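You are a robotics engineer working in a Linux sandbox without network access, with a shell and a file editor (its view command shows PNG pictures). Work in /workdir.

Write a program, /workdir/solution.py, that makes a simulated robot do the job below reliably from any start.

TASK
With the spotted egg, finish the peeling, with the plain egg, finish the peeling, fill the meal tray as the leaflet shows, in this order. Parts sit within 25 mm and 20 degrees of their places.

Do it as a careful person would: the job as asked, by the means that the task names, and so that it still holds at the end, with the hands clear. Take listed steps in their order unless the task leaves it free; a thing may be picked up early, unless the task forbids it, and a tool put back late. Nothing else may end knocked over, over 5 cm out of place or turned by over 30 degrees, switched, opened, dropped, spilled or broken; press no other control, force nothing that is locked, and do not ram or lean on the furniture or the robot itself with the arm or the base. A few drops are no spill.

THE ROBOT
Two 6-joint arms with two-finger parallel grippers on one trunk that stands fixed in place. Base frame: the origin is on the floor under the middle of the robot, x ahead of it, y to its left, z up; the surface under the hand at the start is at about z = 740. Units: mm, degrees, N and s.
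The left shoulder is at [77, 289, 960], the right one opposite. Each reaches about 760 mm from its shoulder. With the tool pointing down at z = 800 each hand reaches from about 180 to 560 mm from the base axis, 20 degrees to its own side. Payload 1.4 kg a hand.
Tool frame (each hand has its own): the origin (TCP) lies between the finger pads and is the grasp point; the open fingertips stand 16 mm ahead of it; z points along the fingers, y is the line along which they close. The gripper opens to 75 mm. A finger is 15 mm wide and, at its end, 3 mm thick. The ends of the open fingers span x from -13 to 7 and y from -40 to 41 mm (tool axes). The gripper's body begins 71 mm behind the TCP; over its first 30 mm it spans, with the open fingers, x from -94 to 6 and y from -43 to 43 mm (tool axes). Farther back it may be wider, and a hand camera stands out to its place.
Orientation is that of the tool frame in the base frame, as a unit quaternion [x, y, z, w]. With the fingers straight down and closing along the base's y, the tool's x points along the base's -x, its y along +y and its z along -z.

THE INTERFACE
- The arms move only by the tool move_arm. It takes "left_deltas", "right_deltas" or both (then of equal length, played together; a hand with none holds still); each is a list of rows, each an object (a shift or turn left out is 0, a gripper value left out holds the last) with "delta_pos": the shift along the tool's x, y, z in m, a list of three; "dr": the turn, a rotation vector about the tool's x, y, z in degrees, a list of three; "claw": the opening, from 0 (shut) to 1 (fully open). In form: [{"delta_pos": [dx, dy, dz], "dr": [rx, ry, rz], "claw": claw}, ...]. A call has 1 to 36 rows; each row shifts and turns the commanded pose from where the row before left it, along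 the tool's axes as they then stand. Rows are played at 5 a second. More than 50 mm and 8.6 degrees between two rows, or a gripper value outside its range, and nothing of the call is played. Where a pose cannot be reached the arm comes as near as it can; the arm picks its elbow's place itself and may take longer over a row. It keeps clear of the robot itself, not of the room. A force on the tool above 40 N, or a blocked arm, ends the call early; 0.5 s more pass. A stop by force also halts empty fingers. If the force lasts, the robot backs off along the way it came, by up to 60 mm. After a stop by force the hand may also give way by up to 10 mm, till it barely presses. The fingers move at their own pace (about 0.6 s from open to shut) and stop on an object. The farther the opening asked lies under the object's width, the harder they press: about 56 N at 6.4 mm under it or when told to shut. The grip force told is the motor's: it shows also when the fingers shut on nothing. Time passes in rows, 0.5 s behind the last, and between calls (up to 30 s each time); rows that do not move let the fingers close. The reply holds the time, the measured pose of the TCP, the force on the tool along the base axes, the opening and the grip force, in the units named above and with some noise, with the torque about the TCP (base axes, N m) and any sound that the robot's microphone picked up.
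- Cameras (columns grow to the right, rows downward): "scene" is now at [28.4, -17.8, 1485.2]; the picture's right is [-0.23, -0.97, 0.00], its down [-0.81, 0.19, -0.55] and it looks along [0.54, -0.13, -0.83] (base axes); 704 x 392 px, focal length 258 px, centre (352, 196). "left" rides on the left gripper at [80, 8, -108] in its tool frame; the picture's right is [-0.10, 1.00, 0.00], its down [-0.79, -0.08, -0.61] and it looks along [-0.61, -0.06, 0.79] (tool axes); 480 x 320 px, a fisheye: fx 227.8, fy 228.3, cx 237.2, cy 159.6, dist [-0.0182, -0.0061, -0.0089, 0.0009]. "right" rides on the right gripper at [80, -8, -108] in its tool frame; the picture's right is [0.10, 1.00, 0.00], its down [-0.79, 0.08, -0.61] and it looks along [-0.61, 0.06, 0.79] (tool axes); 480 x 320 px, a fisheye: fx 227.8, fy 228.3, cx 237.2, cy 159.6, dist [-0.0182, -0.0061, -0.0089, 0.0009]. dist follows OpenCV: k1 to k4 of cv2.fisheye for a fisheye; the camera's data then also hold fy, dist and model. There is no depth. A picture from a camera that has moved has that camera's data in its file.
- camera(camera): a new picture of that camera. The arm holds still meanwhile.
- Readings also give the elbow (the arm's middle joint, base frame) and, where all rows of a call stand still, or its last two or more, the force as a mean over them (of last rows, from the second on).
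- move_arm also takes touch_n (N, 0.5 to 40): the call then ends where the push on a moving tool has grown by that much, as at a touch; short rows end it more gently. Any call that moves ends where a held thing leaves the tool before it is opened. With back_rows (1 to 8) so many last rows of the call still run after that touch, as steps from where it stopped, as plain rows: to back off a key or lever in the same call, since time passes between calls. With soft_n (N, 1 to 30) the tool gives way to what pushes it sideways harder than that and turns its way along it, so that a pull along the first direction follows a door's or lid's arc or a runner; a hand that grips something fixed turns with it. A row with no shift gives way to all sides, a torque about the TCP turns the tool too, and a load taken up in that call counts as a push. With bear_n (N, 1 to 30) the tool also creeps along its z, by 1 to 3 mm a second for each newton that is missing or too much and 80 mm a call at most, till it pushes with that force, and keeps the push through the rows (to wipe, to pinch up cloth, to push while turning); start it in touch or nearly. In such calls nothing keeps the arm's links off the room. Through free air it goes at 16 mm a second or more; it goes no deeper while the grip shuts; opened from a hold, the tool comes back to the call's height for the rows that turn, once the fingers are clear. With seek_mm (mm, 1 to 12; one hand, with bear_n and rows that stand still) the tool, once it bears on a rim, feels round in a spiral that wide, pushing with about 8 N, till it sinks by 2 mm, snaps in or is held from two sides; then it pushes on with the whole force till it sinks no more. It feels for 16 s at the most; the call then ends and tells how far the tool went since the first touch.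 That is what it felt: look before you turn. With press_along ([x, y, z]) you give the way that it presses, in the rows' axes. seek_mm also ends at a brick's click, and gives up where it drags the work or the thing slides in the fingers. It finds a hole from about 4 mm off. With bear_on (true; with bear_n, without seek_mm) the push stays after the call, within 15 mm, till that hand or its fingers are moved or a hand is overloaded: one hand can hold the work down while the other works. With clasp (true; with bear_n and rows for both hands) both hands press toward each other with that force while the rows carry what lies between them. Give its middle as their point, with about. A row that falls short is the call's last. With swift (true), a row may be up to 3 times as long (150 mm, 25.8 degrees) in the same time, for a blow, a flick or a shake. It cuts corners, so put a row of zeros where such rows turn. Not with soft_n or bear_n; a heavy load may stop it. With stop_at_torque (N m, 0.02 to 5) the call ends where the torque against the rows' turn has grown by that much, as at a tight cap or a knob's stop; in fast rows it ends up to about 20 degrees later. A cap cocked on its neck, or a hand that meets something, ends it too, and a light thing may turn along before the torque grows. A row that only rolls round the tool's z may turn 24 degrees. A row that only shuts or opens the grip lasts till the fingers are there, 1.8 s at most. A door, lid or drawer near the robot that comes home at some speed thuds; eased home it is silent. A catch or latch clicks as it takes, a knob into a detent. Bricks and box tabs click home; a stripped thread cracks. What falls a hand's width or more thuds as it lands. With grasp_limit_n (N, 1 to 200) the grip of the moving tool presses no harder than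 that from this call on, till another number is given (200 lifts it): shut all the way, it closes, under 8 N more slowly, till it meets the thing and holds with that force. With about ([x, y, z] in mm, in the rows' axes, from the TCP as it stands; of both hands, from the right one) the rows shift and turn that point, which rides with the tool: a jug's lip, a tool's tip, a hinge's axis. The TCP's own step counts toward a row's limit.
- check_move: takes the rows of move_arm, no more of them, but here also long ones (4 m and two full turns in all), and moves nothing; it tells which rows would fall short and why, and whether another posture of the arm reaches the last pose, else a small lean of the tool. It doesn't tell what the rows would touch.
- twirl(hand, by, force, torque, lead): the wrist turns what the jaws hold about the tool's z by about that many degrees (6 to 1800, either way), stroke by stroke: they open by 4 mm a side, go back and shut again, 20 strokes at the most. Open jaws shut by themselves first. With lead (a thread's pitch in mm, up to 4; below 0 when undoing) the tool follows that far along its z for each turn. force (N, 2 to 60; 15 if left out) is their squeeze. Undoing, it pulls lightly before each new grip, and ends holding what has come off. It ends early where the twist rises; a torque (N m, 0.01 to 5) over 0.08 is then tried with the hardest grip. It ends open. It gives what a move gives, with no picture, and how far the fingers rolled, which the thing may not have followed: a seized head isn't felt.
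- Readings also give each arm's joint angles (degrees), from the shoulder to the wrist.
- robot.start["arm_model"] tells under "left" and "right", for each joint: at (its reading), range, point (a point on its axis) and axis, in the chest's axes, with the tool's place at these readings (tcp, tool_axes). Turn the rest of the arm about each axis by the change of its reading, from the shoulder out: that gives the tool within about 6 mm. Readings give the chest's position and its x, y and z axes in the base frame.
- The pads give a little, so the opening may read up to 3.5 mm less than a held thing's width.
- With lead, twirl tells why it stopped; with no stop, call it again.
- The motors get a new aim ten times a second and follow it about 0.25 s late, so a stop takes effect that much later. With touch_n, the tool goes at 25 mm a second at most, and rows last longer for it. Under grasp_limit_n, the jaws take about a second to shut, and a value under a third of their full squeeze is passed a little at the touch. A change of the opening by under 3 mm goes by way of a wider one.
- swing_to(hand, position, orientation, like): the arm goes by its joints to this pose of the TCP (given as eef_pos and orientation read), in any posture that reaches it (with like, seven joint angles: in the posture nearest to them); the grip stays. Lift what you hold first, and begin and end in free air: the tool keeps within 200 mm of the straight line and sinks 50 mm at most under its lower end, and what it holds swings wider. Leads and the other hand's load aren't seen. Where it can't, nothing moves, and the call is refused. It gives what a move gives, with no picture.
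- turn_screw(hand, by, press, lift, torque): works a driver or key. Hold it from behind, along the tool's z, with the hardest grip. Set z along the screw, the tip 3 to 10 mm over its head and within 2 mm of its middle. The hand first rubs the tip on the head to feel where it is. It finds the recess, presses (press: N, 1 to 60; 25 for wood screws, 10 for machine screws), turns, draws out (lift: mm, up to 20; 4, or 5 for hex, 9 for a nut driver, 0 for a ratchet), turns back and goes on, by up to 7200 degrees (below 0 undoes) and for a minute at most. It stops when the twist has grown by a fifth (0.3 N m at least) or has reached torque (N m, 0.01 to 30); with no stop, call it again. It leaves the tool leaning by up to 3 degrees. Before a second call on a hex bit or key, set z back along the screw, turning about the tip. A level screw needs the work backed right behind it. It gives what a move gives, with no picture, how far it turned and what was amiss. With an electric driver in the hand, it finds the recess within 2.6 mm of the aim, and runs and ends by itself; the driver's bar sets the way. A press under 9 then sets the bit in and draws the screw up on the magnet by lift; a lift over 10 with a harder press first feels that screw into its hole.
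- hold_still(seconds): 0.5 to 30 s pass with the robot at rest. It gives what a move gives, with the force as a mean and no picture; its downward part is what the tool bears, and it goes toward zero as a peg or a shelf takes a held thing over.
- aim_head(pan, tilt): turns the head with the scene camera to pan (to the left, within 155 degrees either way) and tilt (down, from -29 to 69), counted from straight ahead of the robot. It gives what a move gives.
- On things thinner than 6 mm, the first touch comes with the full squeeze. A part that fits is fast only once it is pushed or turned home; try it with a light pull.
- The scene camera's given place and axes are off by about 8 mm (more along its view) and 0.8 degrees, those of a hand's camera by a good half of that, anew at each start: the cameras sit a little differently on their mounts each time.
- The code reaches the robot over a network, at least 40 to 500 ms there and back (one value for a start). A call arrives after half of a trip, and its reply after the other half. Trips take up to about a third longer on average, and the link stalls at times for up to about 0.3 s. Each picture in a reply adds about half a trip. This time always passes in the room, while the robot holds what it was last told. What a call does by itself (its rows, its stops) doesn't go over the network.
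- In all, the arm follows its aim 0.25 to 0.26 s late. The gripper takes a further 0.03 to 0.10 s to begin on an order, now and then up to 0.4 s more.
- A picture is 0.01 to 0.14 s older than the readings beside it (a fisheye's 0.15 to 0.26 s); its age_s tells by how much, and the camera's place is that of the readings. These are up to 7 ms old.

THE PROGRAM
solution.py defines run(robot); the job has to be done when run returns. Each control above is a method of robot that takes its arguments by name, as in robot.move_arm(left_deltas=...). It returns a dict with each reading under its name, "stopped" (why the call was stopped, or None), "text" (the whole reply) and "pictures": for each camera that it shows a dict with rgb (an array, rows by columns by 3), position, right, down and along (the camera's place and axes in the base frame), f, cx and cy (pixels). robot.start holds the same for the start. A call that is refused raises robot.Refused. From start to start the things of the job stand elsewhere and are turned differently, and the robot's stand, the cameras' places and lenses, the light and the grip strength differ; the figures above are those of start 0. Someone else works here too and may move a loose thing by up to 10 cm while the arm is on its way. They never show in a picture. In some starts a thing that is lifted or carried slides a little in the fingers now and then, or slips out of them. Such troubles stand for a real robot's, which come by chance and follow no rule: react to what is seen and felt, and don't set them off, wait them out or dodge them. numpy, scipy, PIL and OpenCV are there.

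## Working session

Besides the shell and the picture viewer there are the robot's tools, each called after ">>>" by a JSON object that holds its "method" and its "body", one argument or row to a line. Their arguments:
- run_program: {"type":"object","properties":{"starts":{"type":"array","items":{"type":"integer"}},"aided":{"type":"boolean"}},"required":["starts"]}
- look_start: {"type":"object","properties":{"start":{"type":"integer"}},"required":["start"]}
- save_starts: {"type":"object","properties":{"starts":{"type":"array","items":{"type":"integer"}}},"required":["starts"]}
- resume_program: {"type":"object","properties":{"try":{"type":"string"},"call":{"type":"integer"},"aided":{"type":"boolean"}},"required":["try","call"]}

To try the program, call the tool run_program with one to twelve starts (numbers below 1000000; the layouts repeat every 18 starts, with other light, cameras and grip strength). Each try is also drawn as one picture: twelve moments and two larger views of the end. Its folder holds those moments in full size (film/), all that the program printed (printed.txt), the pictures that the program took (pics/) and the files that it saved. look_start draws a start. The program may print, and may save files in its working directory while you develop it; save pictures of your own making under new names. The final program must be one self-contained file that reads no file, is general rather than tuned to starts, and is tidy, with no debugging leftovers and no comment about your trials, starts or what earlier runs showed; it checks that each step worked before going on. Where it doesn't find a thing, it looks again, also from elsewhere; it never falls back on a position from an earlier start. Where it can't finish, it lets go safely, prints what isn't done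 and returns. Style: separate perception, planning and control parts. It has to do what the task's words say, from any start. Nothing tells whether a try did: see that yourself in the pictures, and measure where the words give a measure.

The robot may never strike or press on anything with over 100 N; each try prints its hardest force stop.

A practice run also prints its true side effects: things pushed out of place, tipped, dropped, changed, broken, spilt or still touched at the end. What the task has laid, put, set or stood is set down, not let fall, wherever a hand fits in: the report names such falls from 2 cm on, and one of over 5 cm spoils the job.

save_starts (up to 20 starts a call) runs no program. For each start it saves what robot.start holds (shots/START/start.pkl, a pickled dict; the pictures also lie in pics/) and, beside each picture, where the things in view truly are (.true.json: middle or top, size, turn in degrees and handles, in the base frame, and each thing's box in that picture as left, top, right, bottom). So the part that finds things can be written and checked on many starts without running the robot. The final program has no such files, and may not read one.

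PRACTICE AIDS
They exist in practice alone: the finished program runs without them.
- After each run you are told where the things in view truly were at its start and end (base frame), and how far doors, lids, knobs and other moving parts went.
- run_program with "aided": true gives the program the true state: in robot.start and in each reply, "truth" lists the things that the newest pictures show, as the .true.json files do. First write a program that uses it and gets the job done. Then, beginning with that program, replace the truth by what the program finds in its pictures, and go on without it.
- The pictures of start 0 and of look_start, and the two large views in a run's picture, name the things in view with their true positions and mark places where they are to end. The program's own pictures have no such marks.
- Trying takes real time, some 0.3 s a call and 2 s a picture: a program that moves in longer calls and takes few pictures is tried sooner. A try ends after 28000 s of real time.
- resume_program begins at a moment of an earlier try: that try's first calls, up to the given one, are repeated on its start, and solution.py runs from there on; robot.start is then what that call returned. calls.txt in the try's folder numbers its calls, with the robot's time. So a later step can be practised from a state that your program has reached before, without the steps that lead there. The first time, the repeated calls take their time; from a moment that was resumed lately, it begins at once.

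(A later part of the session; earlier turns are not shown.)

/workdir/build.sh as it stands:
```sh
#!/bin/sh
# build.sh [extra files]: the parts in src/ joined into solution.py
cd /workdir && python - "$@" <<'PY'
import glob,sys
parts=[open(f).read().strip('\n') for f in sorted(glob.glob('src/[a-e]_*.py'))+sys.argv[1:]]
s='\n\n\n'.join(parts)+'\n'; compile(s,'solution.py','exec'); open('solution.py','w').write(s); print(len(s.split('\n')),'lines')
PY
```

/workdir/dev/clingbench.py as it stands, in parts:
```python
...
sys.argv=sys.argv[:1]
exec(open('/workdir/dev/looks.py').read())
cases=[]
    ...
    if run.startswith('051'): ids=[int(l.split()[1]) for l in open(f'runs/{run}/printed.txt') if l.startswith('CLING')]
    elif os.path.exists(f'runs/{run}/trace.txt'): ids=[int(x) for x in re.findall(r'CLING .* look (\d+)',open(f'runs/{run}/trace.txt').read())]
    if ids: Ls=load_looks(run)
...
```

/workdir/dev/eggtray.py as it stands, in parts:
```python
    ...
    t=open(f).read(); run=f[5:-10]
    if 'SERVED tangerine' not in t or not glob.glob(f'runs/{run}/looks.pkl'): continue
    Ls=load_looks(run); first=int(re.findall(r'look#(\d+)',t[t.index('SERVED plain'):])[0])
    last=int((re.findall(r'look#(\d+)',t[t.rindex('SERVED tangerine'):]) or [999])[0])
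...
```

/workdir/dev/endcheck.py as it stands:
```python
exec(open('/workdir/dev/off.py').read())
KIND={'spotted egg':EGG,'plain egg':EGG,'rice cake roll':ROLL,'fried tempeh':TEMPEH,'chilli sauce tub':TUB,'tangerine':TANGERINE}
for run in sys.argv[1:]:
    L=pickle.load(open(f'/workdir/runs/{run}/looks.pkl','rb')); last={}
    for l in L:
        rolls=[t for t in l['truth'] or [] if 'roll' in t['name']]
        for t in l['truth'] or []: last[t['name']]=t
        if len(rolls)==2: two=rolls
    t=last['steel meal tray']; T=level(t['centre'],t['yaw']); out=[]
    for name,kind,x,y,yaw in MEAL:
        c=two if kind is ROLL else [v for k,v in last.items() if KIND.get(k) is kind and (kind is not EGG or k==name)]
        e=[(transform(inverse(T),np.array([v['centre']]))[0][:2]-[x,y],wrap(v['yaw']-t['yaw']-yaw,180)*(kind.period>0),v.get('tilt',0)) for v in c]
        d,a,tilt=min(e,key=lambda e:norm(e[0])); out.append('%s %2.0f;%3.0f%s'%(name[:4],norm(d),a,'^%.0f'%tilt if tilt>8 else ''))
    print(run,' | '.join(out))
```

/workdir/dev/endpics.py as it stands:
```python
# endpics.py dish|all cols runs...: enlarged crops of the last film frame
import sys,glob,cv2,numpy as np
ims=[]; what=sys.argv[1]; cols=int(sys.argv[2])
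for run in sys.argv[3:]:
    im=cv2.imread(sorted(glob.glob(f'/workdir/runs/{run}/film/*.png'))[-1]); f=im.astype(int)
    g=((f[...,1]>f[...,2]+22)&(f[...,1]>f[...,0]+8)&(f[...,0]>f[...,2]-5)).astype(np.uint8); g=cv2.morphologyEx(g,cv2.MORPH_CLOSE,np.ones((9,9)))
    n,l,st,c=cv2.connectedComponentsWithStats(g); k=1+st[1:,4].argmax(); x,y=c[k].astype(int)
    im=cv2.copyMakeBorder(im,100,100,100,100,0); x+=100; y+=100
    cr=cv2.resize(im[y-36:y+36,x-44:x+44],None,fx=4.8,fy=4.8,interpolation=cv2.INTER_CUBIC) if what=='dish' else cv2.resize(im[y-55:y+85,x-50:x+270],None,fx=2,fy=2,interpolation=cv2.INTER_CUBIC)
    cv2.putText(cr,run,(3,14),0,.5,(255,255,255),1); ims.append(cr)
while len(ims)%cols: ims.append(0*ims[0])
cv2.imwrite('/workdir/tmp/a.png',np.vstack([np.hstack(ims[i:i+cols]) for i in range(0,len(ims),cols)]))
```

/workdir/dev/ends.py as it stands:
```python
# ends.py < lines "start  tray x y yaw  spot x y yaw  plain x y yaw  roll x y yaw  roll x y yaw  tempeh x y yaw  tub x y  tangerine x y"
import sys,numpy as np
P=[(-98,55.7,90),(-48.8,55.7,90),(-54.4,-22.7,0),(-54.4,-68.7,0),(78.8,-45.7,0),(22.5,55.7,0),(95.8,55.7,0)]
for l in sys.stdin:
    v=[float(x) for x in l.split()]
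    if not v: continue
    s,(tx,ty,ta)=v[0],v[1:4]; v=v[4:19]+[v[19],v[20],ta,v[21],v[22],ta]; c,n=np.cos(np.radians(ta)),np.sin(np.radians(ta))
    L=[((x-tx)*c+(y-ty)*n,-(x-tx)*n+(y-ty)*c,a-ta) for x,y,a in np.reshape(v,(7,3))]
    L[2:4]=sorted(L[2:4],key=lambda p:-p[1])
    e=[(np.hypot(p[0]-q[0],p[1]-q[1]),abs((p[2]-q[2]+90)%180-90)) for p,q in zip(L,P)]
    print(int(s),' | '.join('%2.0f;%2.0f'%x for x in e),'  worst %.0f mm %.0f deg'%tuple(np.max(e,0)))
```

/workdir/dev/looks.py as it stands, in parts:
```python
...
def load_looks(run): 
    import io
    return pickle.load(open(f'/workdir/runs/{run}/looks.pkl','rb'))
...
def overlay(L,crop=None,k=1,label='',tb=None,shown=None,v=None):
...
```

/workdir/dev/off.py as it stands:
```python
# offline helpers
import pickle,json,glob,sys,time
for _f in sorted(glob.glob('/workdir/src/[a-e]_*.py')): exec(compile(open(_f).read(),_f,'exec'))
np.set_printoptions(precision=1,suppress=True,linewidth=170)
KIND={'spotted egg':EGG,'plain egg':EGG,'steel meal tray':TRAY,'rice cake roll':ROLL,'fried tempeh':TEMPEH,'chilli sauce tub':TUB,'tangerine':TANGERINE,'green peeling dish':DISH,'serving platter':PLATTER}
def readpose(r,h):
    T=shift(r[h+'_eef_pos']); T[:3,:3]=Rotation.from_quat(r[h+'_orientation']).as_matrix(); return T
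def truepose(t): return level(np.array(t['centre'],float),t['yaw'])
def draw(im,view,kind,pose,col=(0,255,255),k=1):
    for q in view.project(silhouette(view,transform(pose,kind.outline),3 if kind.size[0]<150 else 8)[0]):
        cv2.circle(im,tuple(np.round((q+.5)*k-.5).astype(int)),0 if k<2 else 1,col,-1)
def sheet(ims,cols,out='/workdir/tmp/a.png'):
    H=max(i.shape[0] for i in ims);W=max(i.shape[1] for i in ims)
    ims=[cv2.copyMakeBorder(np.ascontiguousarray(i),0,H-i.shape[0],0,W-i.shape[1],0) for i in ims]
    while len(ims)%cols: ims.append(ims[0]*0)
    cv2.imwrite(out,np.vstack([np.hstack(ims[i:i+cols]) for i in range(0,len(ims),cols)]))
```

```bash
cd /workdir; python dev/endcheck.py 054_start3 054_start5 054_start12 054_start2; for s in 3 5 12 2; do echo == $s; grep -E "make room" runs/054_start$s/trace.txt; awk '/SERVED tangerine/{f=1} f' runs/054_start$s/trace.txt | grep -E "look#|SETB" | cut -c1-230; done; python - <<'EOF'
import sys,re
sys.argv=sys.argv[:1]
exec(open('/workdir/dev/looks.py').read())
ims=[]
for s in (3,5,12,2):
    run=f'054_start{s}'; t=open(f'runs/{run}/trace.txt').read(); i=int(re.findall(r'look#(\d+)',t[t.index('SERVED tangerine'):])[0]); ims.append(overlay(load_looks(run)[i],None,1,run))
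sheet(ims,4)
EOF
```

```text
054_start3 spot  2; -1 | plai  6;  4^26 | firs  2;  1 | seco  4;  0 | temp  3;  1 | tub  2; -0 | tang  3; -0
054_start5 spot  9; -3^52 | plai  7; -2^26 | firs  1;  1 | seco  2;  1 | temp  4;  1 | tub  2; -0 | tang  2; -0
054_start12 spot  8;  4 | plai 10; 10^23 | firs  1;  0 | seco  9;  0 | temp  7; -1 | tub  3;  0 | tang  3; -0
054_start2 spot 11;  3^49 | plai  9;  4^13 | firs  1;  1 | seco  7;  0 | temp  5;  0 | tub  2;  0 | tang  4;  0
== 3
107 t190 CLING make room for second roll
239 t437 look#40 r[533, -80, 853](r521 c-96 l-20 t14) bias [-1.8  0.6  2. ] by [0.4 0.3 0.4] tray(-3,1,0;2) spot(-3,5,0;1)~23 plai(-3,3,0;-4)~25 tub(-2,2,0;0) cpu1.3
243 t449 look#41 l[460, 48, 882](r472 c0 l15 t0) bias [ 0.  -0.9 -2. ] by [-0.1  0.  -0.2] tray(0,3,0;-0) firs(2,1,-1;-1) seco(1,1,-1;-0) cpu1.7
246 t454 look#42 l[345, 43, 845](r383 c0 l14 t0) bias [-0.9 -1.  -1.9] by [-1.6  0.2 -0.1] tray(-0,3,0;-0) temp(2,2,0;-1) cpu1.1
249 t457 look#43 l[402, -32, 880](r476 c0 l15 t0) bias [-1.8 -1.  -1.8] by [-0.4  0.  -0. ] tray(2,3,0;-0) tub(1,4,0;0) tang(1,2,-0;0) firs(4,2,-1;-1) plai(2,2,0;-6)~25 cpu1.4
== 5
113 t190 CLING make room for second roll
259 t471 look#43 l[416, 86, 855](r415 c-94 l-19 t0) bias [-4.6  2.2  2.8] by [-2.1  0.   0.8] tray(-0,-4,0;3) spot(-7,-2,0;8)~-31 plai(-4,-3,0;2)~-23 firs(-4,-7,-1;3) cpu1.7
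262 t478 look#44 l[292, 72, 880](r325 c0 l14 t0) bias [-6.   2.4  0.5] by [-1.5  0.4 -0.5] tray(-1,-2,0;3) seco(-2,-8,-1;3) firs(-3,-5,-1;3) cpu1.2
265 t482 look#45 l[342, -51, 875](r450 c0 l14 t0) bias [-7.3  3.   0.2] by [-1.4  0.5 -0. ] tray(-9,-6,0;3) temp(-3,-9,0;5) cpu1.2
268 t485 look#46 l[417, 18, 882](r455 c0 l15 t0) bias [-5.5  2.6  0.9] by [ 1.4 -0.1  0.2] tray(-1,-6,0;3) tub(-2,-3,0;0) plai(-5,-4,0;2)~-24 spot(-8,-5,0;7)~-30 cpu1.5
271 t489 look#47 l[427, -38, 881](r498 c0 l24 t0) bias [-7.9  3.3  0.4] by [-0.8  0.3  0.1] tray(-6,-9,0;3) tang(-1,-6,-0;0) tub(-6,-7,0;0) temp(-1,-13,0;5) cpu0.9
== 12
126 t235 CLING make room for second roll
304 t552 look#48 r[640, -84, 849](r618 c-97 l-20 t29) bias [-7.9 -0.2  2.9] by [-0.6  0.1  0.5] tray(-1,2,0;0) spot(-1,5,0;1)~23 plai(-1,4,-0;-1)~28 tub(-1,3,0;0) cpu1.3
308 t565 look#49 l[553, 72, 856](r542 c0 l40 t0) bias [-2.9  0.6  1.2] by [ 0.6  0.2 -0. ] tray(-2,-2,0;-1) firs(0,-7,-1;-2) seco(-2,-5,-1;-2) cpu2.8
311 t571 look#50 l[458, 88, 869](r450 c0 l14 t0) bias [-2.6  0.9  0.9] by [-1.8  0.3 -0.3] tray(-4,-4,0;-1) dish(-1,-7,0;-1) temp(-3,-4,0;-1) cpu0.9
315 t583 look#51 r[508, -66, 880](r505 c0 l15 t0) bias [-5.2 -1.1  2.1] by [-1.2 -0.2 -0.3] tray(-3,6,0;1) plat(5,9,0;1) tub(-1,7,0;0) tang(-0,6,-0;0) plai(-1,9,-0;-0)~28 cpu1.2
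== 2
116 t232 CLING make room for second roll
249 t450 look#41 r[642, -110, 867](r611 c-96 l-19 t29) bias [-1.4 -0.3 -0.3] by [-0.9 -0.1  0.6] tray(1,-2,0;0) spot(0,1,-0;-2)~29 plai(0,-0,-0;-2)~28 cpu1.3
253 t463 look#42 l[533, 42, 856](r538 c0 l39 t0) bias [ 1.8 -1.5 -0.3] by [ 1.5 -0.  -0.1] tray(1,-0,0;-0) firs(2,-2,-1;0) seco(1,-2,-1;-0) cpu1.0
256 t467 look#43 l[457, 48, 849](r470 c0 l15 t0) bias [-1.2 -1.8 -0. ] by [-1.6 -0.1 -0.1] tray(-2,0,0;-1) temp(1,-0,0;-1) cpu0.9
260 t479 look#44 r[489, -90, 878](r478 c0 l15 t0) bias [-1.7  0.  -1.2] by [-1.   0.  -0.3] tray(-2,0,0;1) plat(3,2,0;1) tub(-2,1,0;0) tang(-2,1,-0;0) cpu1.1
```

View /workdir/tmp/a.png

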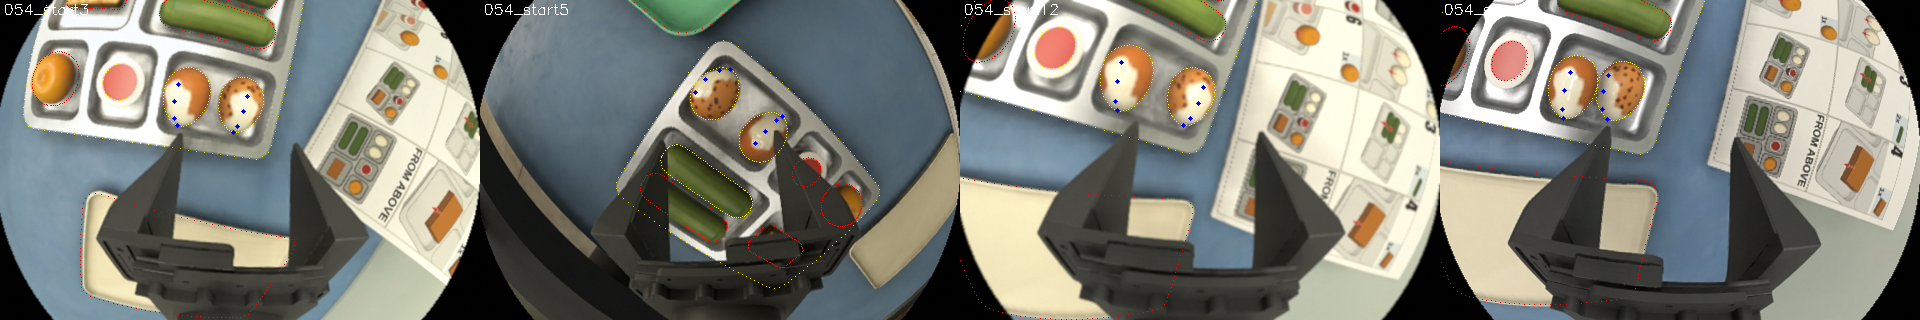

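```bash
cd /workdir; ./build.sh; cp -r src tmp/src_055; cp solution.py tmp/solution_055.py; awk 'length>130' solution.py; python -c "
import ast,re,collections
s=open('solution.py').read()
names=[n.name for n in ast.walk(ast.parse(s)) if isinstance(n,(ast.FunctionDef,ast.ClassDef))]+re.findall(r'^([A-Z_]+)\b',s,re.M)
c=collections.Counter(re.findall(r'\w+',s)); print([n for n in names if c[n]<2])"
```

```text
2663 lines
['__getitem__', '__add__']
```

>>> {"method": "run_program", "body": {
  "starts": [242,243,244,245,246,247,248,249,250,251,252,253]
}}

```text
start 242: the program ran to its end; ended at 1105 s after 589 calls; force stops 0; side effects: none; picture: runs/055_start242/film.png
truly, at the start (base frame, mm): spotted egg middle [540.0, 320.0, 765.0], turned -16.0 degrees; plain egg middle [535.0, 238.0, 765.0], turned 9.0 degrees; steel meal tray middle [547.0, 1.0, 753.0], turned -19.0 degrees; rice cake roll middle [602.0, -275.0, 762.0], turned -90.0 degrees; fried tempeh middle [278.0, -195.0, 749.0], turned 143.0 degrees; chilli sauce tub middle [485.0, -324.0, 758.0], turned -93.0 degrees; tangerine middle [457.0, -255.0, 767.0], turned -90.0 degrees; serving platter middle [565.0, -275.0, 747.0], turned -90.0 degrees; green peeling dish middle [540.0, 280.0, 755.0], turned -90.0 degrees
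truly, at the end (base frame, mm): spotted egg middle [468.0, 88.0, 765.0], turned 67.0 degrees; plain egg middle [521.0, 70.0, 765.0], turned 68.0 degrees; steel meal tray middle [547.0, 1.0, 753.0], turned -19.0 degrees; rice cake roll middle [471.0, -47.0, 762.0], turned -18.0 degrees; rice cake roll middle [486.0, -5.0, 762.0], turned -19.0 degrees; fried tempeh middle [603.0, -70.0, 753.0], turned 162.0 degrees; chilli sauce tub middle [584.0, 49.0, 758.0], turned -155.0 degrees; tangerine middle [655.0, 33.0, 767.0], turned -81.0 degrees; green peeling dish middle [542.0, 280.0, 755.0], turned -90.0 degrees; serving platter middle [568.0, -275.0, 747.0], turned -90.0 degrees
Both eggs are peeled and the tray is filled.

start 243: the program ran to its end; ended at 854 s after 526 calls; force stops 0; side effects: none; picture: runs/055_start243/film.png
truly, at the start (base frame, mm): spotted egg middle [540.0, 320.0, 765.0], turned -16.0 degrees; plain egg middle [535.0, 238.0, 765.0], turned 9.0 degrees; steel meal tray middle [406.0, 12.0, 753.0], turned 179.0 degrees; rice cake roll middle [557.0, -356.0, 758.0], turned -174.0 degrees; rice cake roll middle [678.0, -280.0, 762.0], turned 38.0 degrees; fried tempeh middle [362.0, -246.0, 749.0], turned 88.0 degrees; chilli sauce tub middle [674.0, -45.0, 754.0], turned 69.0 degrees; tangerine middle [469.0, -225.0, 767.0], turned -85.0 degrees; green peeling dish middle [540.0, 280.0, 755.0], turned -90.0 degrees; serving platter middle [578.0, -235.0, 747.0], turned -85.0 degrees
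truly, at the end (base frame, mm): spotted egg middle [511.0, -43.0, 766.0], turned -87.0 degrees; plain egg middle [447.0, -40.0, 766.0], turned -87.0 degrees; steel meal tray middle [407.0, 13.0, 753.0], turned 179.0 degrees; rice cake roll middle [461.0, 32.0, 762.0], turned 180.0 degrees; rice cake roll middle [464.0, 81.0, 762.0], turned -1.0 degrees; fried tempeh middle [327.0, 60.0, 753.0], turned 179.0 degrees; chilli sauce tub middle [385.0, -38.0, 758.0], turned 39.0 degrees; tangerine middle [306.0, -42.0, 767.0], turned -72.0 degrees; green peeling dish middle [546.0, 279.0, 755.0], turned -89.0 degrees
Setback: the tub is not where it was expected
Both eggs are peeled and the tray is filled.

start 244: the program ran to its end; ended at 901 s after 518 calls; force stops 0; side effects: none; picture: runs/055_start244/film.png
truly, at the start (base frame, mm): spotted egg middle [540.0, 270.0, 765.0], turned -16.0 degrees; plain egg middle [535.0, 188.0, 765.0], turned 9.0 degrees; steel meal tray middle [427.0, -65.0, 753.0], turned -100.0 degrees; rice cake roll middle [616.0, -362.0, 762.0], turned -93.0 degrees; rice cake roll middle [502.0, -343.0, 762.0], turned -144.0 degrees; fried tempeh middle [640.0, -85.0, 749.0], turned -62.0 degrees; chilli sauce tub middle [388.0, -402.0, 758.0], turned 120.0 degrees; tangerine middle [404.0, -329.0, 767.0], turned -93.0 degrees; green peeling dish middle [540.0, 230.0, 755.0], turned -90.0 degrees; serving platter middle [511.0, -356.0, 747.0], turned -93.0 degrees
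truly, at the end (base frame, mm): spotted egg middle [500.0, 22.0, 765.0], turned -11.0 degrees; plain egg middle [490.0, -29.0, 766.0], turned -19.0 degrees; steel meal tray middle [427.0, -64.0, 753.0], turned -101.0 degrees; rice cake roll middle [367.0, 2.0, 762.0], turned -99.0 degrees; rice cake roll middle [412.0, -8.0, 762.0], turned -100.0 degrees; fried tempeh middle [368.0, -132.0, 753.0], turned 80.0 degrees; chilli sauce tub middle [480.0, -97.0, 758.0], turned -88.0 degrees; tangerine middle [463.0, -170.0, 767.0], turned 6.0 degrees; serving platter middle [511.0, -356.0, 747.0], turned -93.0 degrees; green peeling dish middle [541.0, 229.0, 755.0], turned -90.0 degrees
Setback: the right arm stopped: stopped in row 21 (right hand): the held thing left the tool; the commanded pose is now the measured one
Both eggs are peeled and the tray is filled.

start 245: the program ran to its end; ended at 1585 s after 820 calls; force stops 0; side effects: none; picture: runs/055_start245/film.png
truly, at the start (base frame, mm): spotted egg middle [540.0, 320.0, 765.0], turned -16.0 degrees; plain egg middle [535.0, 238.0, 765.0], turned 9.0 degrees; steel meal tray middle [540.0, -20.0, 753.0], turned 4.0 degrees; rice cake roll middle [682.0, -276.0, 762.0], turned -89.0 degrees; rice cake roll middle [614.0, -277.0, 762.0], turned -89.0 degrees; fried tempeh middle [333.0, -311.0, 749.0], turned 131.0 degrees; chilli sauce tub middle [330.0, -139.0, 754.0], turned -66.0 degrees; tangerine middle [469.0, -258.0, 767.0], turned -89.0 degrees; green peeling dish middle [540.0, 280.0, 755.0], turned -90.0 degrees; serving platter middle [577.0, -277.0, 747.0], turned -89.0 degrees
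truly, at the end (base frame, mm): spotted egg middle [443.0, 26.0, 765.0], turned 95.0 degrees; plain egg middle [493.0, 33.0, 765.0], turned 90.0 degrees; steel meal tray middle [540.0, -20.0, 753.0], turned 4.0 degrees; rice cake roll middle [490.0, -91.0, 762.0], turned 4.0 degrees; rice cake roll middle [486.0, -45.0, 762.0], turned 3.0 degrees; fried tempeh middle [616.0, -58.0, 753.0], turned -176.0 degrees; chilli sauce tub middle [557.0, 40.0, 765.0], turned -53.0 degrees; tangerine middle [634.0, 45.0, 767.0], turned -71.0 degrees; green peeling dish middle [552.0, 269.0, 755.0], turned -90.0 degrees
Setback: a piece of shell came along with the spotted egg
Setback: the left arm stopped: stopped in row 1 (left hand): the held thing left the tool; the commanded pose is now the measured one
Setback: the tub is not where it was expected
Setback: the tub is not where it was expected
Setback: the tub is not where it was expected
Setback: the tub is not where it was expected
Setback: the tub is not where it was expected
Setback: the tub is not where it was expected
Setback: the tub was not between the fingers
Setback: the tub is not where it was expected
Setback: the tub is not where it was expected
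Setback: the tub is not where it was expected
Setback: the tub is not where it was expected
Both eggs are peeled and the tray is filled.

start 246: the program ran to its end; ended at 960 s after 486 calls; force stops 0; side effects: none; picture: runs/055_start246/film.png
truly, at the start (base frame, mm): spotted egg middle [540.0, 320.0, 765.0], turned -16.0 degrees; plain egg middle [535.0, 238.0, 765.0], turned 9.0 degrees; steel meal tray middle [574.0, 12.0, 753.0], turned 175.0 degrees; rice cake roll middle [603.0, -432.0, 758.0], turned -7.0 degrees; rice cake roll middle [653.0, -253.0, 762.0], turned -79.0 degrees; fried tempeh middle [544.0, -224.0, 753.0], turned -85.0 degrees; chilli sauce tub middle [351.0, -91.0, 754.0], turned -105.0 degrees; tangerine middle [471.0, -245.0, 767.0], turned -90.0 degrees; green peeling dish middle [540.0, 280.0, 755.0], turned -90.0 degrees; serving platter middle [580.0, -264.0, 747.0], turned -90.0 degrees
truly, at the end (base frame, mm): spotted egg middle [664.0, -57.0, 765.0], turned -113.0 degrees; plain egg middle [621.0, -49.0, 766.0], turned -96.0 degrees; steel meal tray middle [575.0, 13.0, 753.0], turned 175.0 degrees; rice cake roll middle [628.0, 32.0, 762.0], turned -4.0 degrees; rice cake roll middle [626.0, 78.0, 762.0], turned 179.0 degrees; fried tempeh middle [498.0, 67.0, 753.0], turned 176.0 degrees; chilli sauce tub middle [544.0, -42.0, 758.0], turned -63.0 degrees; tangerine middle [470.0, -34.0, 767.0], turned -113.0 degrees; green peeling dish middle [539.0, 284.0, 755.0], turned -90.0 degrees; serving platter middle [580.0, -264.0, 747.0], turned -90.0 degrees
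Both eggs are peeled and the tray is filled.

start 247: the program ran to its end; ended at 1015 s after 620 calls; force stops 0; side effects: none; picture: runs/055_start247/film.png
truly, at the start (base frame, mm): spotted egg middle [540.0, 320.0, 765.0], turned -16.0 degrees; plain egg middle [535.0, 238.0, 765.0], turned 9.0 degrees; steel meal tray middle [515.0, 12.0, 753.0], turned -90.0 degrees; rice cake roll middle [800.0, -307.0, 758.0], turned 138.0 degrees; rice cake roll middle [538.0, -335.0, 762.0], turned 149.0 degrees; fried tempeh middle [568.0, -223.0, 753.0], turned -105.0 degrees; chilli sauce tub middle [702.0, 35.0, 754.0], turned -59.0 degrees; tangerine middle [446.0, -243.0, 767.0], turned -96.0 degrees; green peeling dish middle [540.0, 280.0, 755.0], turned -90.0 degrees; serving platter middle [551.0, -274.0, 747.0], turned -96.0 degrees
truly, at the end (base frame, mm): spotted egg middle [573.0, 113.0, 766.0], turned -3.0 degrees; plain egg middle [571.0, 58.0, 766.0], turned -4.0 degrees; steel meal tray middle [515.0, 12.0, 753.0], turned -90.0 degrees; rice cake roll middle [450.0, 64.0, 762.0], turned -89.0 degrees; rice cake roll middle [493.0, 66.0, 762.0], turned -89.0 degrees; fried tempeh middle [467.0, -70.0, 753.0], turned -89.0 degrees; chilli sauce tub middle [569.0, -11.0, 758.0], turned -106.0 degrees; tangerine middle [571.0, -85.0, 767.0], turned -69.0 degrees; green peeling dish middle [540.0, 281.0, 755.0], turned -91.0 degrees; serving platter middle [551.0, -274.0, 747.0], turned -96.0 degrees
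Both eggs are peeled and the tray is filled.

start 248: the program ran to its end; ended at 1047 s after 579 calls; force stops 0; side effects: none; picture: runs/055_start248/film.png
truly, at the start (base frame, mm): spotted egg middle [540.0, 220.0, 765.0], turned -16.0 degrees; plain egg middle [535.0, 138.0, 765.0], turned 9.0 degrees; steel meal tray middle [483.0, -99.0, 753.0], turned -84.0 degrees; rice cake roll middle [807.0, -375.0, 758.0], turned -160.0 degrees; rice cake roll middle [602.0, -375.0, 762.0], turned -90.0 degrees; fried tempeh middle [343.0, -325.0, 749.0], turned 175.0 degrees; chilli sauce tub middle [259.0, -341.0, 754.0], turned -94.0 degrees; tangerine middle [457.0, -355.0, 767.0], turned -90.0 degrees; green peeling dish middle [540.0, 180.0, 755.0], turned -90.0 degrees; serving platter middle [565.0, -375.0, 747.0], turned -90.0 degrees
truly, at the end (base frame, mm): spotted egg middle [531.0, 9.0, 765.0], turned 7.0 degrees; plain egg middle [537.0, -49.0, 765.0], turned -1.0 degrees; steel meal tray middle [483.0, -99.0, 753.0], turned -84.0 degrees; rice cake roll middle [411.0, -52.0, 762.0], turned -84.0 degrees; rice cake roll middle [459.0, -48.0, 762.0], turned -81.0 degrees; fried tempeh middle [446.0, -179.0, 753.0], turned 97.0 degrees; chilli sauce tub middle [542.0, -114.0, 758.0], turned 93.0 degrees; tangerine middle [550.0, -185.0, 767.0], turned 159.0 degrees; serving platter middle [548.0, -376.0, 747.0], turned -89.0 degrees
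Setback: the right arm stopped: stopped in row 7 (right hand): the held thing left the tool; the commanded pose is now the measured one
Both eggs are peeled and the tray is filled.

start 249: the program ran to its end; ended at 844 s after 473 calls; force stops 0; side effects: none; picture: runs/055_start249/film.png
truly, at the start (base frame, mm): spotted egg middle [540.0, 320.0, 765.0], turned -16.0 degrees; plain egg middle [535.0, 238.0, 765.0], turned 9.0 degrees; steel meal tray middle [528.0, 5.0, 753.0], turned -87.0 degrees; rice cake roll middle [688.0, -301.0, 762.0], turned -82.0 degrees; rice cake roll middle [610.0, -277.0, 762.0], turned -89.0 degrees; fried tempeh middle [285.0, -150.0, 749.0], turned -179.0 degrees; chilli sauce tub middle [461.0, -345.0, 758.0], turned 83.0 degrees; tangerine middle [464.0, -259.0, 767.0], turned -89.0 degrees; green peeling dish middle [540.0, 280.0, 755.0], turned -90.0 degrees; serving platter middle [573.0, -278.0, 747.0], turned -89.0 degrees
truly, at the end (base frame, mm): spotted egg middle [581.0, 109.0, 765.0], turned -4.0 degrees; plain egg middle [583.0, 55.0, 766.0], turned 3.0 degrees; steel meal tray middle [528.0, 5.0, 753.0], turned -87.0 degrees; rice cake roll middle [457.0, 57.0, 762.0], turned 94.0 degrees; rice cake roll middle [502.0, 57.0, 762.0], turned -87.0 degrees; fried tempeh middle [488.0, -75.0, 753.0], turned 94.0 degrees; chilli sauce tub middle [582.0, -15.0, 758.0], turned -123.0 degrees; tangerine middle [591.0, -86.0, 767.0], turned -56.0 degrees; green peeling dish middle [543.0, 282.0, 755.0], turned -91.0 degrees
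Both eggs are peeled and the tray is filled.

start 250: the program ran to its end; ended at 768 s after 478 calls; force stops 0; side effects: none; picture: runs/055_start250/film.png
truly, at the start (base frame, mm): spotted egg middle [540.0, 220.0, 765.0], turned -16.0 degrees; plain egg middle [535.0, 138.0, 765.0], turned 9.0 degrees; steel meal tray middle [432.0, -98.0, 753.0], turned -155.0 degrees; rice cake roll middle [670.0, -375.0, 762.0], turned -90.0 degrees; rice cake roll middle [565.0, -328.0, 762.0], turned -50.0 degrees; fried tempeh middle [625.0, -506.0, 749.0], turned 179.0 degrees; chilli sauce tub middle [684.0, -177.0, 754.0], turned -87.0 degrees; tangerine middle [457.0, -355.0, 767.0], turned -90.0 degrees; serving platter middle [565.0, -375.0, 747.0], turned -90.0 degrees; green peeling dish middle [540.0, 180.0, 755.0], turned -90.0 degrees
truly, at the end (base frame, mm): spotted egg middle [554.0, -112.0, 766.0], turned -72.0 degrees; plain egg middle [499.0, -135.0, 766.0], turned -62.0 degrees; steel meal tray middle [433.0, -99.0, 753.0], turned -155.0 degrees; rice cake roll middle [454.0, -6.0, 762.0], turned -155.0 degrees; rice cake roll middle [471.0, -52.0, 762.0], turned 26.0 degrees; fried tempeh middle [341.0, -92.0, 753.0], turned -155.0 degrees; chilli sauce tub middle [436.0, -163.0, 758.0], turned -78.0 degrees; tangerine middle [364.0, -191.0, 767.0], turned -80.0 degrees; serving platter middle [565.0, -375.0, 747.0], turned -90.0 degrees
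Setback: no way to get at the tempeh
Both eggs are peeled and the tray is filled.

start 251: the program ran to its end; ended at 1103 s after 633 calls; force stops 0; side effects: none; picture: runs/055_start251/film.png
truly, at the start (base frame, mm): spotted egg middle [540.0, 270.0, 765.0], turned -16.0 degrees; plain egg middle [535.0, 188.0, 765.0], turned 9.0 degrees; steel meal tray middle [538.0, -50.0, 753.0], turned -94.0 degrees; rice cake roll middle [514.0, -480.0, 758.0], turned -177.0 degrees; rice cake roll middle [708.0, -41.0, 758.0], turned 82.0 degrees; fried tempeh middle [567.0, -274.0, 753.0], turned -171.0 degrees; chilli sauce tub middle [300.0, -237.0, 754.0], turned -7.0 degrees; tangerine middle [457.0, -305.0, 767.0], turned -90.0 degrees; green peeling dish middle [540.0, 230.0, 755.0], turned -90.0 degrees; serving platter middle [565.0, -325.0, 747.0], turned -90.0 degrees
truly, at the end (base frame, mm): spotted egg middle [573.0, 46.0, 766.0], turned -4.0 degrees; plain egg middle [578.0, -10.0, 766.0], turned 10.0 degrees; steel meal tray middle [516.0, -47.0, 753.0], turned -95.0 degrees; rice cake roll middle [498.0, 9.0, 762.0], turned -95.0 degrees; rice cake roll middle [451.0, 11.0, 762.0], turned 85.0 degrees; fried tempeh middle [463.0, -124.0, 753.0], turned -93.0 degrees; chilli sauce tub middle [568.0, -76.0, 758.0], turned 112.0 degrees; tangerine middle [560.0, -150.0, 767.0], turned -20.0 degrees; serving platter middle [565.0, -325.0, 747.0], turned -90.0 degrees; green peeling dish middle [545.0, 233.0, 755.0], turned -91.0 degrees
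Setback: no room to set the spotted egg down
Both eggs are peeled and the tray is filled.

start 252: the program ran to its end; ended at 1007 s after 514 calls; force stops 0; side effects: none; picture: runs/055_start252/film.png
truly, at the start (base frame, mm): spotted egg middle [540.0, 220.0, 765.0], turned -16.0 degrees; plain egg middle [535.0, 138.0, 765.0], turned 9.0 degrees; steel meal tray middle [449.0, -105.0, 753.0], turned 2.0 degrees; rice cake roll middle [680.0, -426.0, 762.0], turned -93.0 degrees; rice cake roll middle [612.0, -422.0, 762.0], turned -93.0 degrees; fried tempeh middle [542.0, -378.0, 753.0], turned -88.0 degrees; chilli sauce tub middle [338.0, -320.0, 754.0], turned 16.0 degrees; tangerine middle [468.0, -394.0, 767.0], turned -93.0 degrees; green peeling dish middle [540.0, 180.0, 755.0], turned -90.0 degrees; serving platter middle [575.0, -420.0, 747.0], turned -93.0 degrees
truly, at the end (base frame, mm): spotted egg middle [341.0, -53.0, 766.0], turned 95.0 degrees; plain egg middle [400.0, -52.0, 766.0], turned 86.0 degrees; steel meal tray middle [449.0, -105.0, 753.0], turned 2.0 degrees; rice cake roll middle [396.0, -173.0, 762.0], turned -178.0 degrees; rice cake roll middle [396.0, -126.0, 762.0], turned -178.0 degrees; fried tempeh middle [527.0, -147.0, 753.0], turned 3.0 degrees; chilli sauce tub middle [470.0, -48.0, 758.0], turned -39.0 degrees; tangerine middle [545.0, -43.0, 767.0], turned -60.0 degrees; serving platter middle [592.0, -423.0, 747.0], turned -93.0 degrees
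Both eggs are peeled and the tray is filled.

start 253: the program ran to its end; ended at 960 s after 517 calls; force stops 0; side effects: none; picture: runs/055_start253/film.png
truly, at the start (base frame, mm): spotted egg middle [540.0, 270.0, 765.0], turned -16.0 degrees; plain egg middle [535.0, 188.0, 765.0], turned 9.0 degrees; steel meal tray middle [435.0, -86.0, 753.0], turned -4.0 degrees; rice cake roll middle [569.0, -483.0, 758.0], turned 22.0 degrees; rice cake roll middle [672.0, -114.0, 758.0], turned 29.0 degrees; fried tempeh middle [586.0, -329.0, 753.0], turned -96.0 degrees; chilli sauce tub middle [525.0, -377.0, 758.0], turned -90.0 degrees; tangerine middle [457.0, -305.0, 767.0], turned -90.0 degrees; serving platter middle [565.0, -325.0, 747.0], turned -90.0 degrees; green peeling dish middle [540.0, 230.0, 755.0], turned -90.0 degrees
truly, at the end (base frame, mm): spotted egg middle [337.0, -23.0, 765.0], turned 89.0 degrees; plain egg middle [386.0, -26.0, 765.0], turned 86.0 degrees; steel meal tray middle [435.0, -86.0, 753.0], turned -4.0 degrees; rice cake roll middle [379.0, -103.0, 762.0], turned -9.0 degrees; rice cake roll middle [370.0, -147.0, 762.0], turned -7.0 degrees; fried tempeh middle [508.0, -136.0, 753.0], turned 176.0 degrees; chilli sauce tub middle [457.0, -32.0, 758.0], turned 8.0 degrees; tangerine middle [534.0, -37.0, 767.0], turned -49.0 degrees; serving platter middle [565.0, -325.0, 747.0], turned -90.0 degrees; green peeling dish middle [542.0, 232.0, 755.0], turned -91.0 degrees
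Both eggs are peeled and the tray is filled.
```

```bash
cd /workdir; python dev/ends.py <<EOF
242 547 1 -19 468 88 67 521 70 68 471 -47 -18 486 -5 -19 603 -70 162 584 49 655 33
243 407 13 179 511 -43 -87 447 -40 -87 461 32 180 464 81 -1 327 60 179 385 -38 306 -42
244 427 -64 -101 500 22 -11 490 -29 -19 367 2 -99 412 -8 -100 368 -132 80 480 -97 463 -170
245 540 -20 4 443 26 95 493 33 90 490 -91 4 486 -45 3 616 -58 -176 557 40 634 45
246 575 13 175 664 -57 -113 621 -49 -96 628 32 -4 626 78 179 498 67 176 544 -42 470 -34
247 515 12 -90 573 113 -3 571 58 -4 450 64 -89 493 66 -89 467 -70 -89 569 -11 571 -85
248 483 -99 -84 531 9 7 537 -49 -1 411 -52 -84 459 -48 -81 446 -179 97 542 -114 550 -185
249 528 5 -87 581 109 -4 583 55 3 457 57 94 502 57 -87 488 -75 94 582 -15 591 -86
250 433 -99 -155 554 -112 -72 499 -135 -62 454 -6 -155 471 -52 26 341 -92 -155 436 -163 364 -191
251 516 -47 -95 573 46 -4 578 -10 10 498 9 -95 451 11 85 463 -124 -93 568 -76 560 -150
252 449 -105 2 341 -53 95 400 -52 86 396 -173 -178 396 -126 -178 527 -147 3 470 -48 545 -43
253 435 -86 -4 337 -23 89 386 -26 86 379 -103 -9 370 -147 -7 508 -136 176 457 -32 534 -37
EOF
python dev/endpics.py dish 6 $(ls runs | grep ^055); python -c "
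import cv2; im=cv2.imread('tmp/a.png'); cv2.imwrite('tmp/b.png',cv2.resize(im,None,fx=.62,fy=.62,interpolation=cv2.INTER_AREA))"; ls runs/055_start245/pics | grep png | tail -90 | tr '\n' ' ' | sed 's/.png//g'; python dev/endpics.py all 2 055_start245 055_start246
```

```text
242  5; 4 |  2; 3 |  3; 0 |  2; 1 |  4; 1 |  4; 0 | 11; 0   worst 11 mm 4 deg
243  7; 4 |  9; 4 |  3; 1 |  1; 0 |  2; 0 |  5; 0 |  4; 0   worst 9 mm 4 deg
244  1; 0 |  2; 8 |  4; 1 |  3; 2 |  1; 1 |  3; 0 |  1; 0   worst 4 mm 8 deg
245  5; 1 |  6; 4 |  2; 1 |  1; 0 |  6; 0 |  3; 0 |  4; 0   worst 6 mm 4 deg
246  7;18 |  3; 1 |  3; 1 |  9; 4 |  3; 1 |  4; 0 |  5; 0   worst 9 mm 18 deg
247  4; 3 |  3; 4 |  1; 1 |  4; 1 |  4; 1 |  2; 0 |  1; 0   worst 4 mm 4 deg
248  6; 1 |  6; 7 |  4; 3 |  2; 0 |  3; 1 |  2; 0 |  4; 0   worst 6 mm 7 deg
249  4; 7 |  3; 0 |  1; 0 |  1; 1 |  2; 1 |  3; 0 |  3; 0   worst 4 mm 7 deg
250  9; 7 |  6; 3 |  4; 1 |  8; 0 |  2; 0 |  4; 0 |  6; 0   worst 9 mm 7 deg
251  7; 1 |  7;15 |  0; 0 |  3; 0 |  3; 2 |  2; 0 |  4; 0   worst 7 mm 15 deg
252  8; 3 |  2; 6 |  4; 0 |  3; 0 |  3; 1 |  1; 0 |  4; 0   worst 8 mm 6 deg
253  4; 3 |  4; 0 |  2; 5 |  7; 3 |  3; 0 |  4; 0 |  0; 0   worst 7 mm 5 deg
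407_left 415_left 422_left 426_left 439_left 443_left 452_left 455_left 460_left 468_left 471_left 479_left 483_right 488_right 496_right 505_right 509_right 512_right 518_right 532_right 540_right 543_right 546_right 557_right 564_right 567_right 571_right 580_right 589_right 593_left 598_left 615_left 621_left 624_scene 627_left 634_right 637_scene 641_left 649_right 652_scene 655_right 658_right 664_right 667_scene 670_left 677_right 680_scene 683_left 690_right 694_left 698_left 714_right 717_scene 720_left 727_right 730_scene 734_left 742_right 745_scene 748_right 754_right 757_scene 760_right 763_right 767_right 778_right 781_right 790_right 795_left 801_left 804_scene 807_left 810_scene 812_scene 814_scene 817_left 820_left 824_right 827_right 831_left 834_left 837_left 843_left 852_left 860_left 863_left 867_right 871_right 875_left 878_left 
```

View /workdir/tmp/b.png

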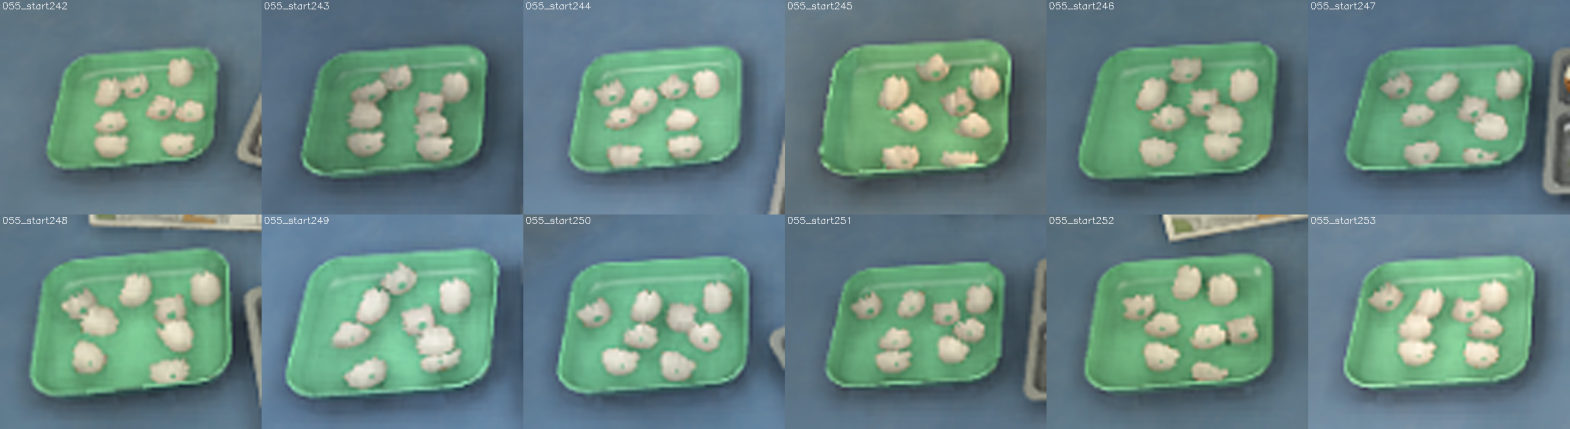

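View /workdir/tmp/a.png

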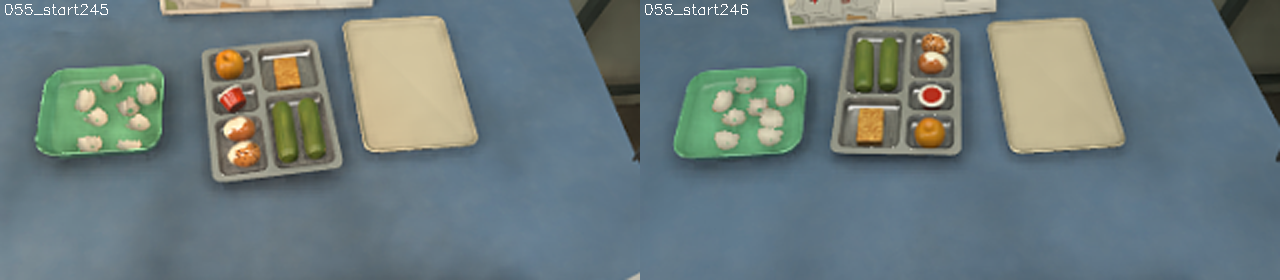

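```bash
cd /workdir; ls runs | tail -15; cat runs/055_start245/printed.txt; sed -n 585,700p runs/055_start245/calls.txt | cut -c1-220
```

```text
054_start2
054_start3
054_start5
055_start242
055_start243
055_start244
055_start245
055_start246
055_start247
055_start248
055_start249
055_start250
055_start251
055_start252
055_start253
Setback: a piece of shell came along with the spotted egg
Setback: the left arm stopped: stopped in row 1 (left hand): the held thing left the tool; the commanded pose is now the measured one
Setback: the tub is not where it was expected
Setback: the tub is not where it was expected
Setback: the tub is not where it was expected
Setback: the tub is not where it was expected
Setback: the tub is not where it was expected
Setback: the tub is not where it was expected
Setback: the tub was not between the fingers
Setback: the tub is not where it was expected
Setback: the tub is not where it was expected
Setback: the tub is not where it was expected
Setback: the tub is not where it was expected
Both eggs are peeled and the tray is filled.
585 1038.2 s camera
586 1039.8 s move_arm
587 1041.2 s move_arm
588 1042.3 s move_arm
589 1050.4 s move_arm
590 1051.6 s move_arm
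591 1055.2 s move_arm
592 1056.2 s move_arm
593 1056.4 s camera
594 1060.3 s move_arm
595 1061.5 s aim_head
596 1061.8 s camera
597 1068.9 s move_arm
598 1069.9 s move_arm
599 1070.2 s camera
600 1074.4 s move_arm
601 1075.3 s move_arm
602 1075.6 s camera
603 1079.2 s move_arm
604 1080.6 s move_arm
605 1081.8 s move_arm
606 1085.3 s move_arm
607 1086.3 s move_arm
608 1086.6 s camera
609 1091.1 s move_arm
610 1092.4 s aim_head
611 1092.7 s camera
612 1101.4 s move_arm
613 1102.4 s move_arm
614 1102.7 s camera
615 1106.7 s move_arm
616 1108.1 s move_arm
617 1109.2 s move_arm
618 1116.3 s move_arm
619 1119.9 s move_arm
620 1120.8 s move_arm
621 1121.1 s camera
622 1125.7 s move_arm
623 1127.0 s aim_head
624 1127.3 s camera
625 1137.2 s move_arm
626 1138.2 s move_arm
627 1138.4 s camera
628 1140.4 s move_arm
629 1141.8 s move_arm
630 1143.0 s move_arm
631 1150.0 s move_arm
632 1153.7 s move_arm
633 1154.6 s move_arm
634 1154.9 s camera
635 1161.6 s move_arm
636 1168.7 s move_arm
637 1169.7 s move_arm
638 1169.9 s camera
639 1173.1 s move_arm
640 1174.5 s move_arm
641 1175.5 s move_arm
642 1175.7 s camera
643 1178.0 s move_arm
644 1179.0 s move_arm
645 1180.8 s move_arm
646 1181.8 s move_arm
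647 1187.0 s move_arm
648 1188.2 s move_arm
649 1189.4 s move_arm
650 1191.0 s move_arm
651 1192.2 s move_arm
652 1194.2 s move_arm
653 1195.7 s move_arm
654 1202.8 s move_arm
655 1206.2 s move_arm
656 1207.1 s move_arm
657 1207.4 s camera
658 1211.6 s move_arm
659 1212.9 s aim_head
660 1213.1 s camera
661 1222.5 s move_arm
662 1223.5 s move_arm
663 1223.7 s camera
664 1225.3 s move_arm
665 1226.7 s move_arm
666 1227.8 s move_arm
667 1234.9 s move_arm
668 1238.3 s move_arm
669 1239.3 s move_arm
670 1239.5 s camera
671 1243.6 s move_arm
672 1244.9 s aim_head
673 1245.2 s camera
674 1255.8 s move_arm
675 1257.6 s move_arm
676 1258.6 s move_arm
677 1258.8 s camera
678 1260.5 s move_arm
679 1261.9 s move_arm
680 1263.0 s move_arm
681 1271.1 s move_arm
682 1272.7 s move_arm
683 1276.1 s move_arm
684 1277.1 s move_arm
685 1277.3 s camera
686 1281.6 s move_arm
687 1282.8 s aim_head
688 1283.1 s camera
689 1292.0 s move_arm
690 1292.9 s move_arm
691 1293.2 s camera
692 1295.3 s move_arm
693 1296.6 s move_arm
694 1297.8 s move_arm
695 1302.9 s move_arm
696 1303.9 s move_arm
697 1304.2 s camera
698 1308.2 s move_arm
699 1309.5 s aim_head
700 1309.7 s camera
```

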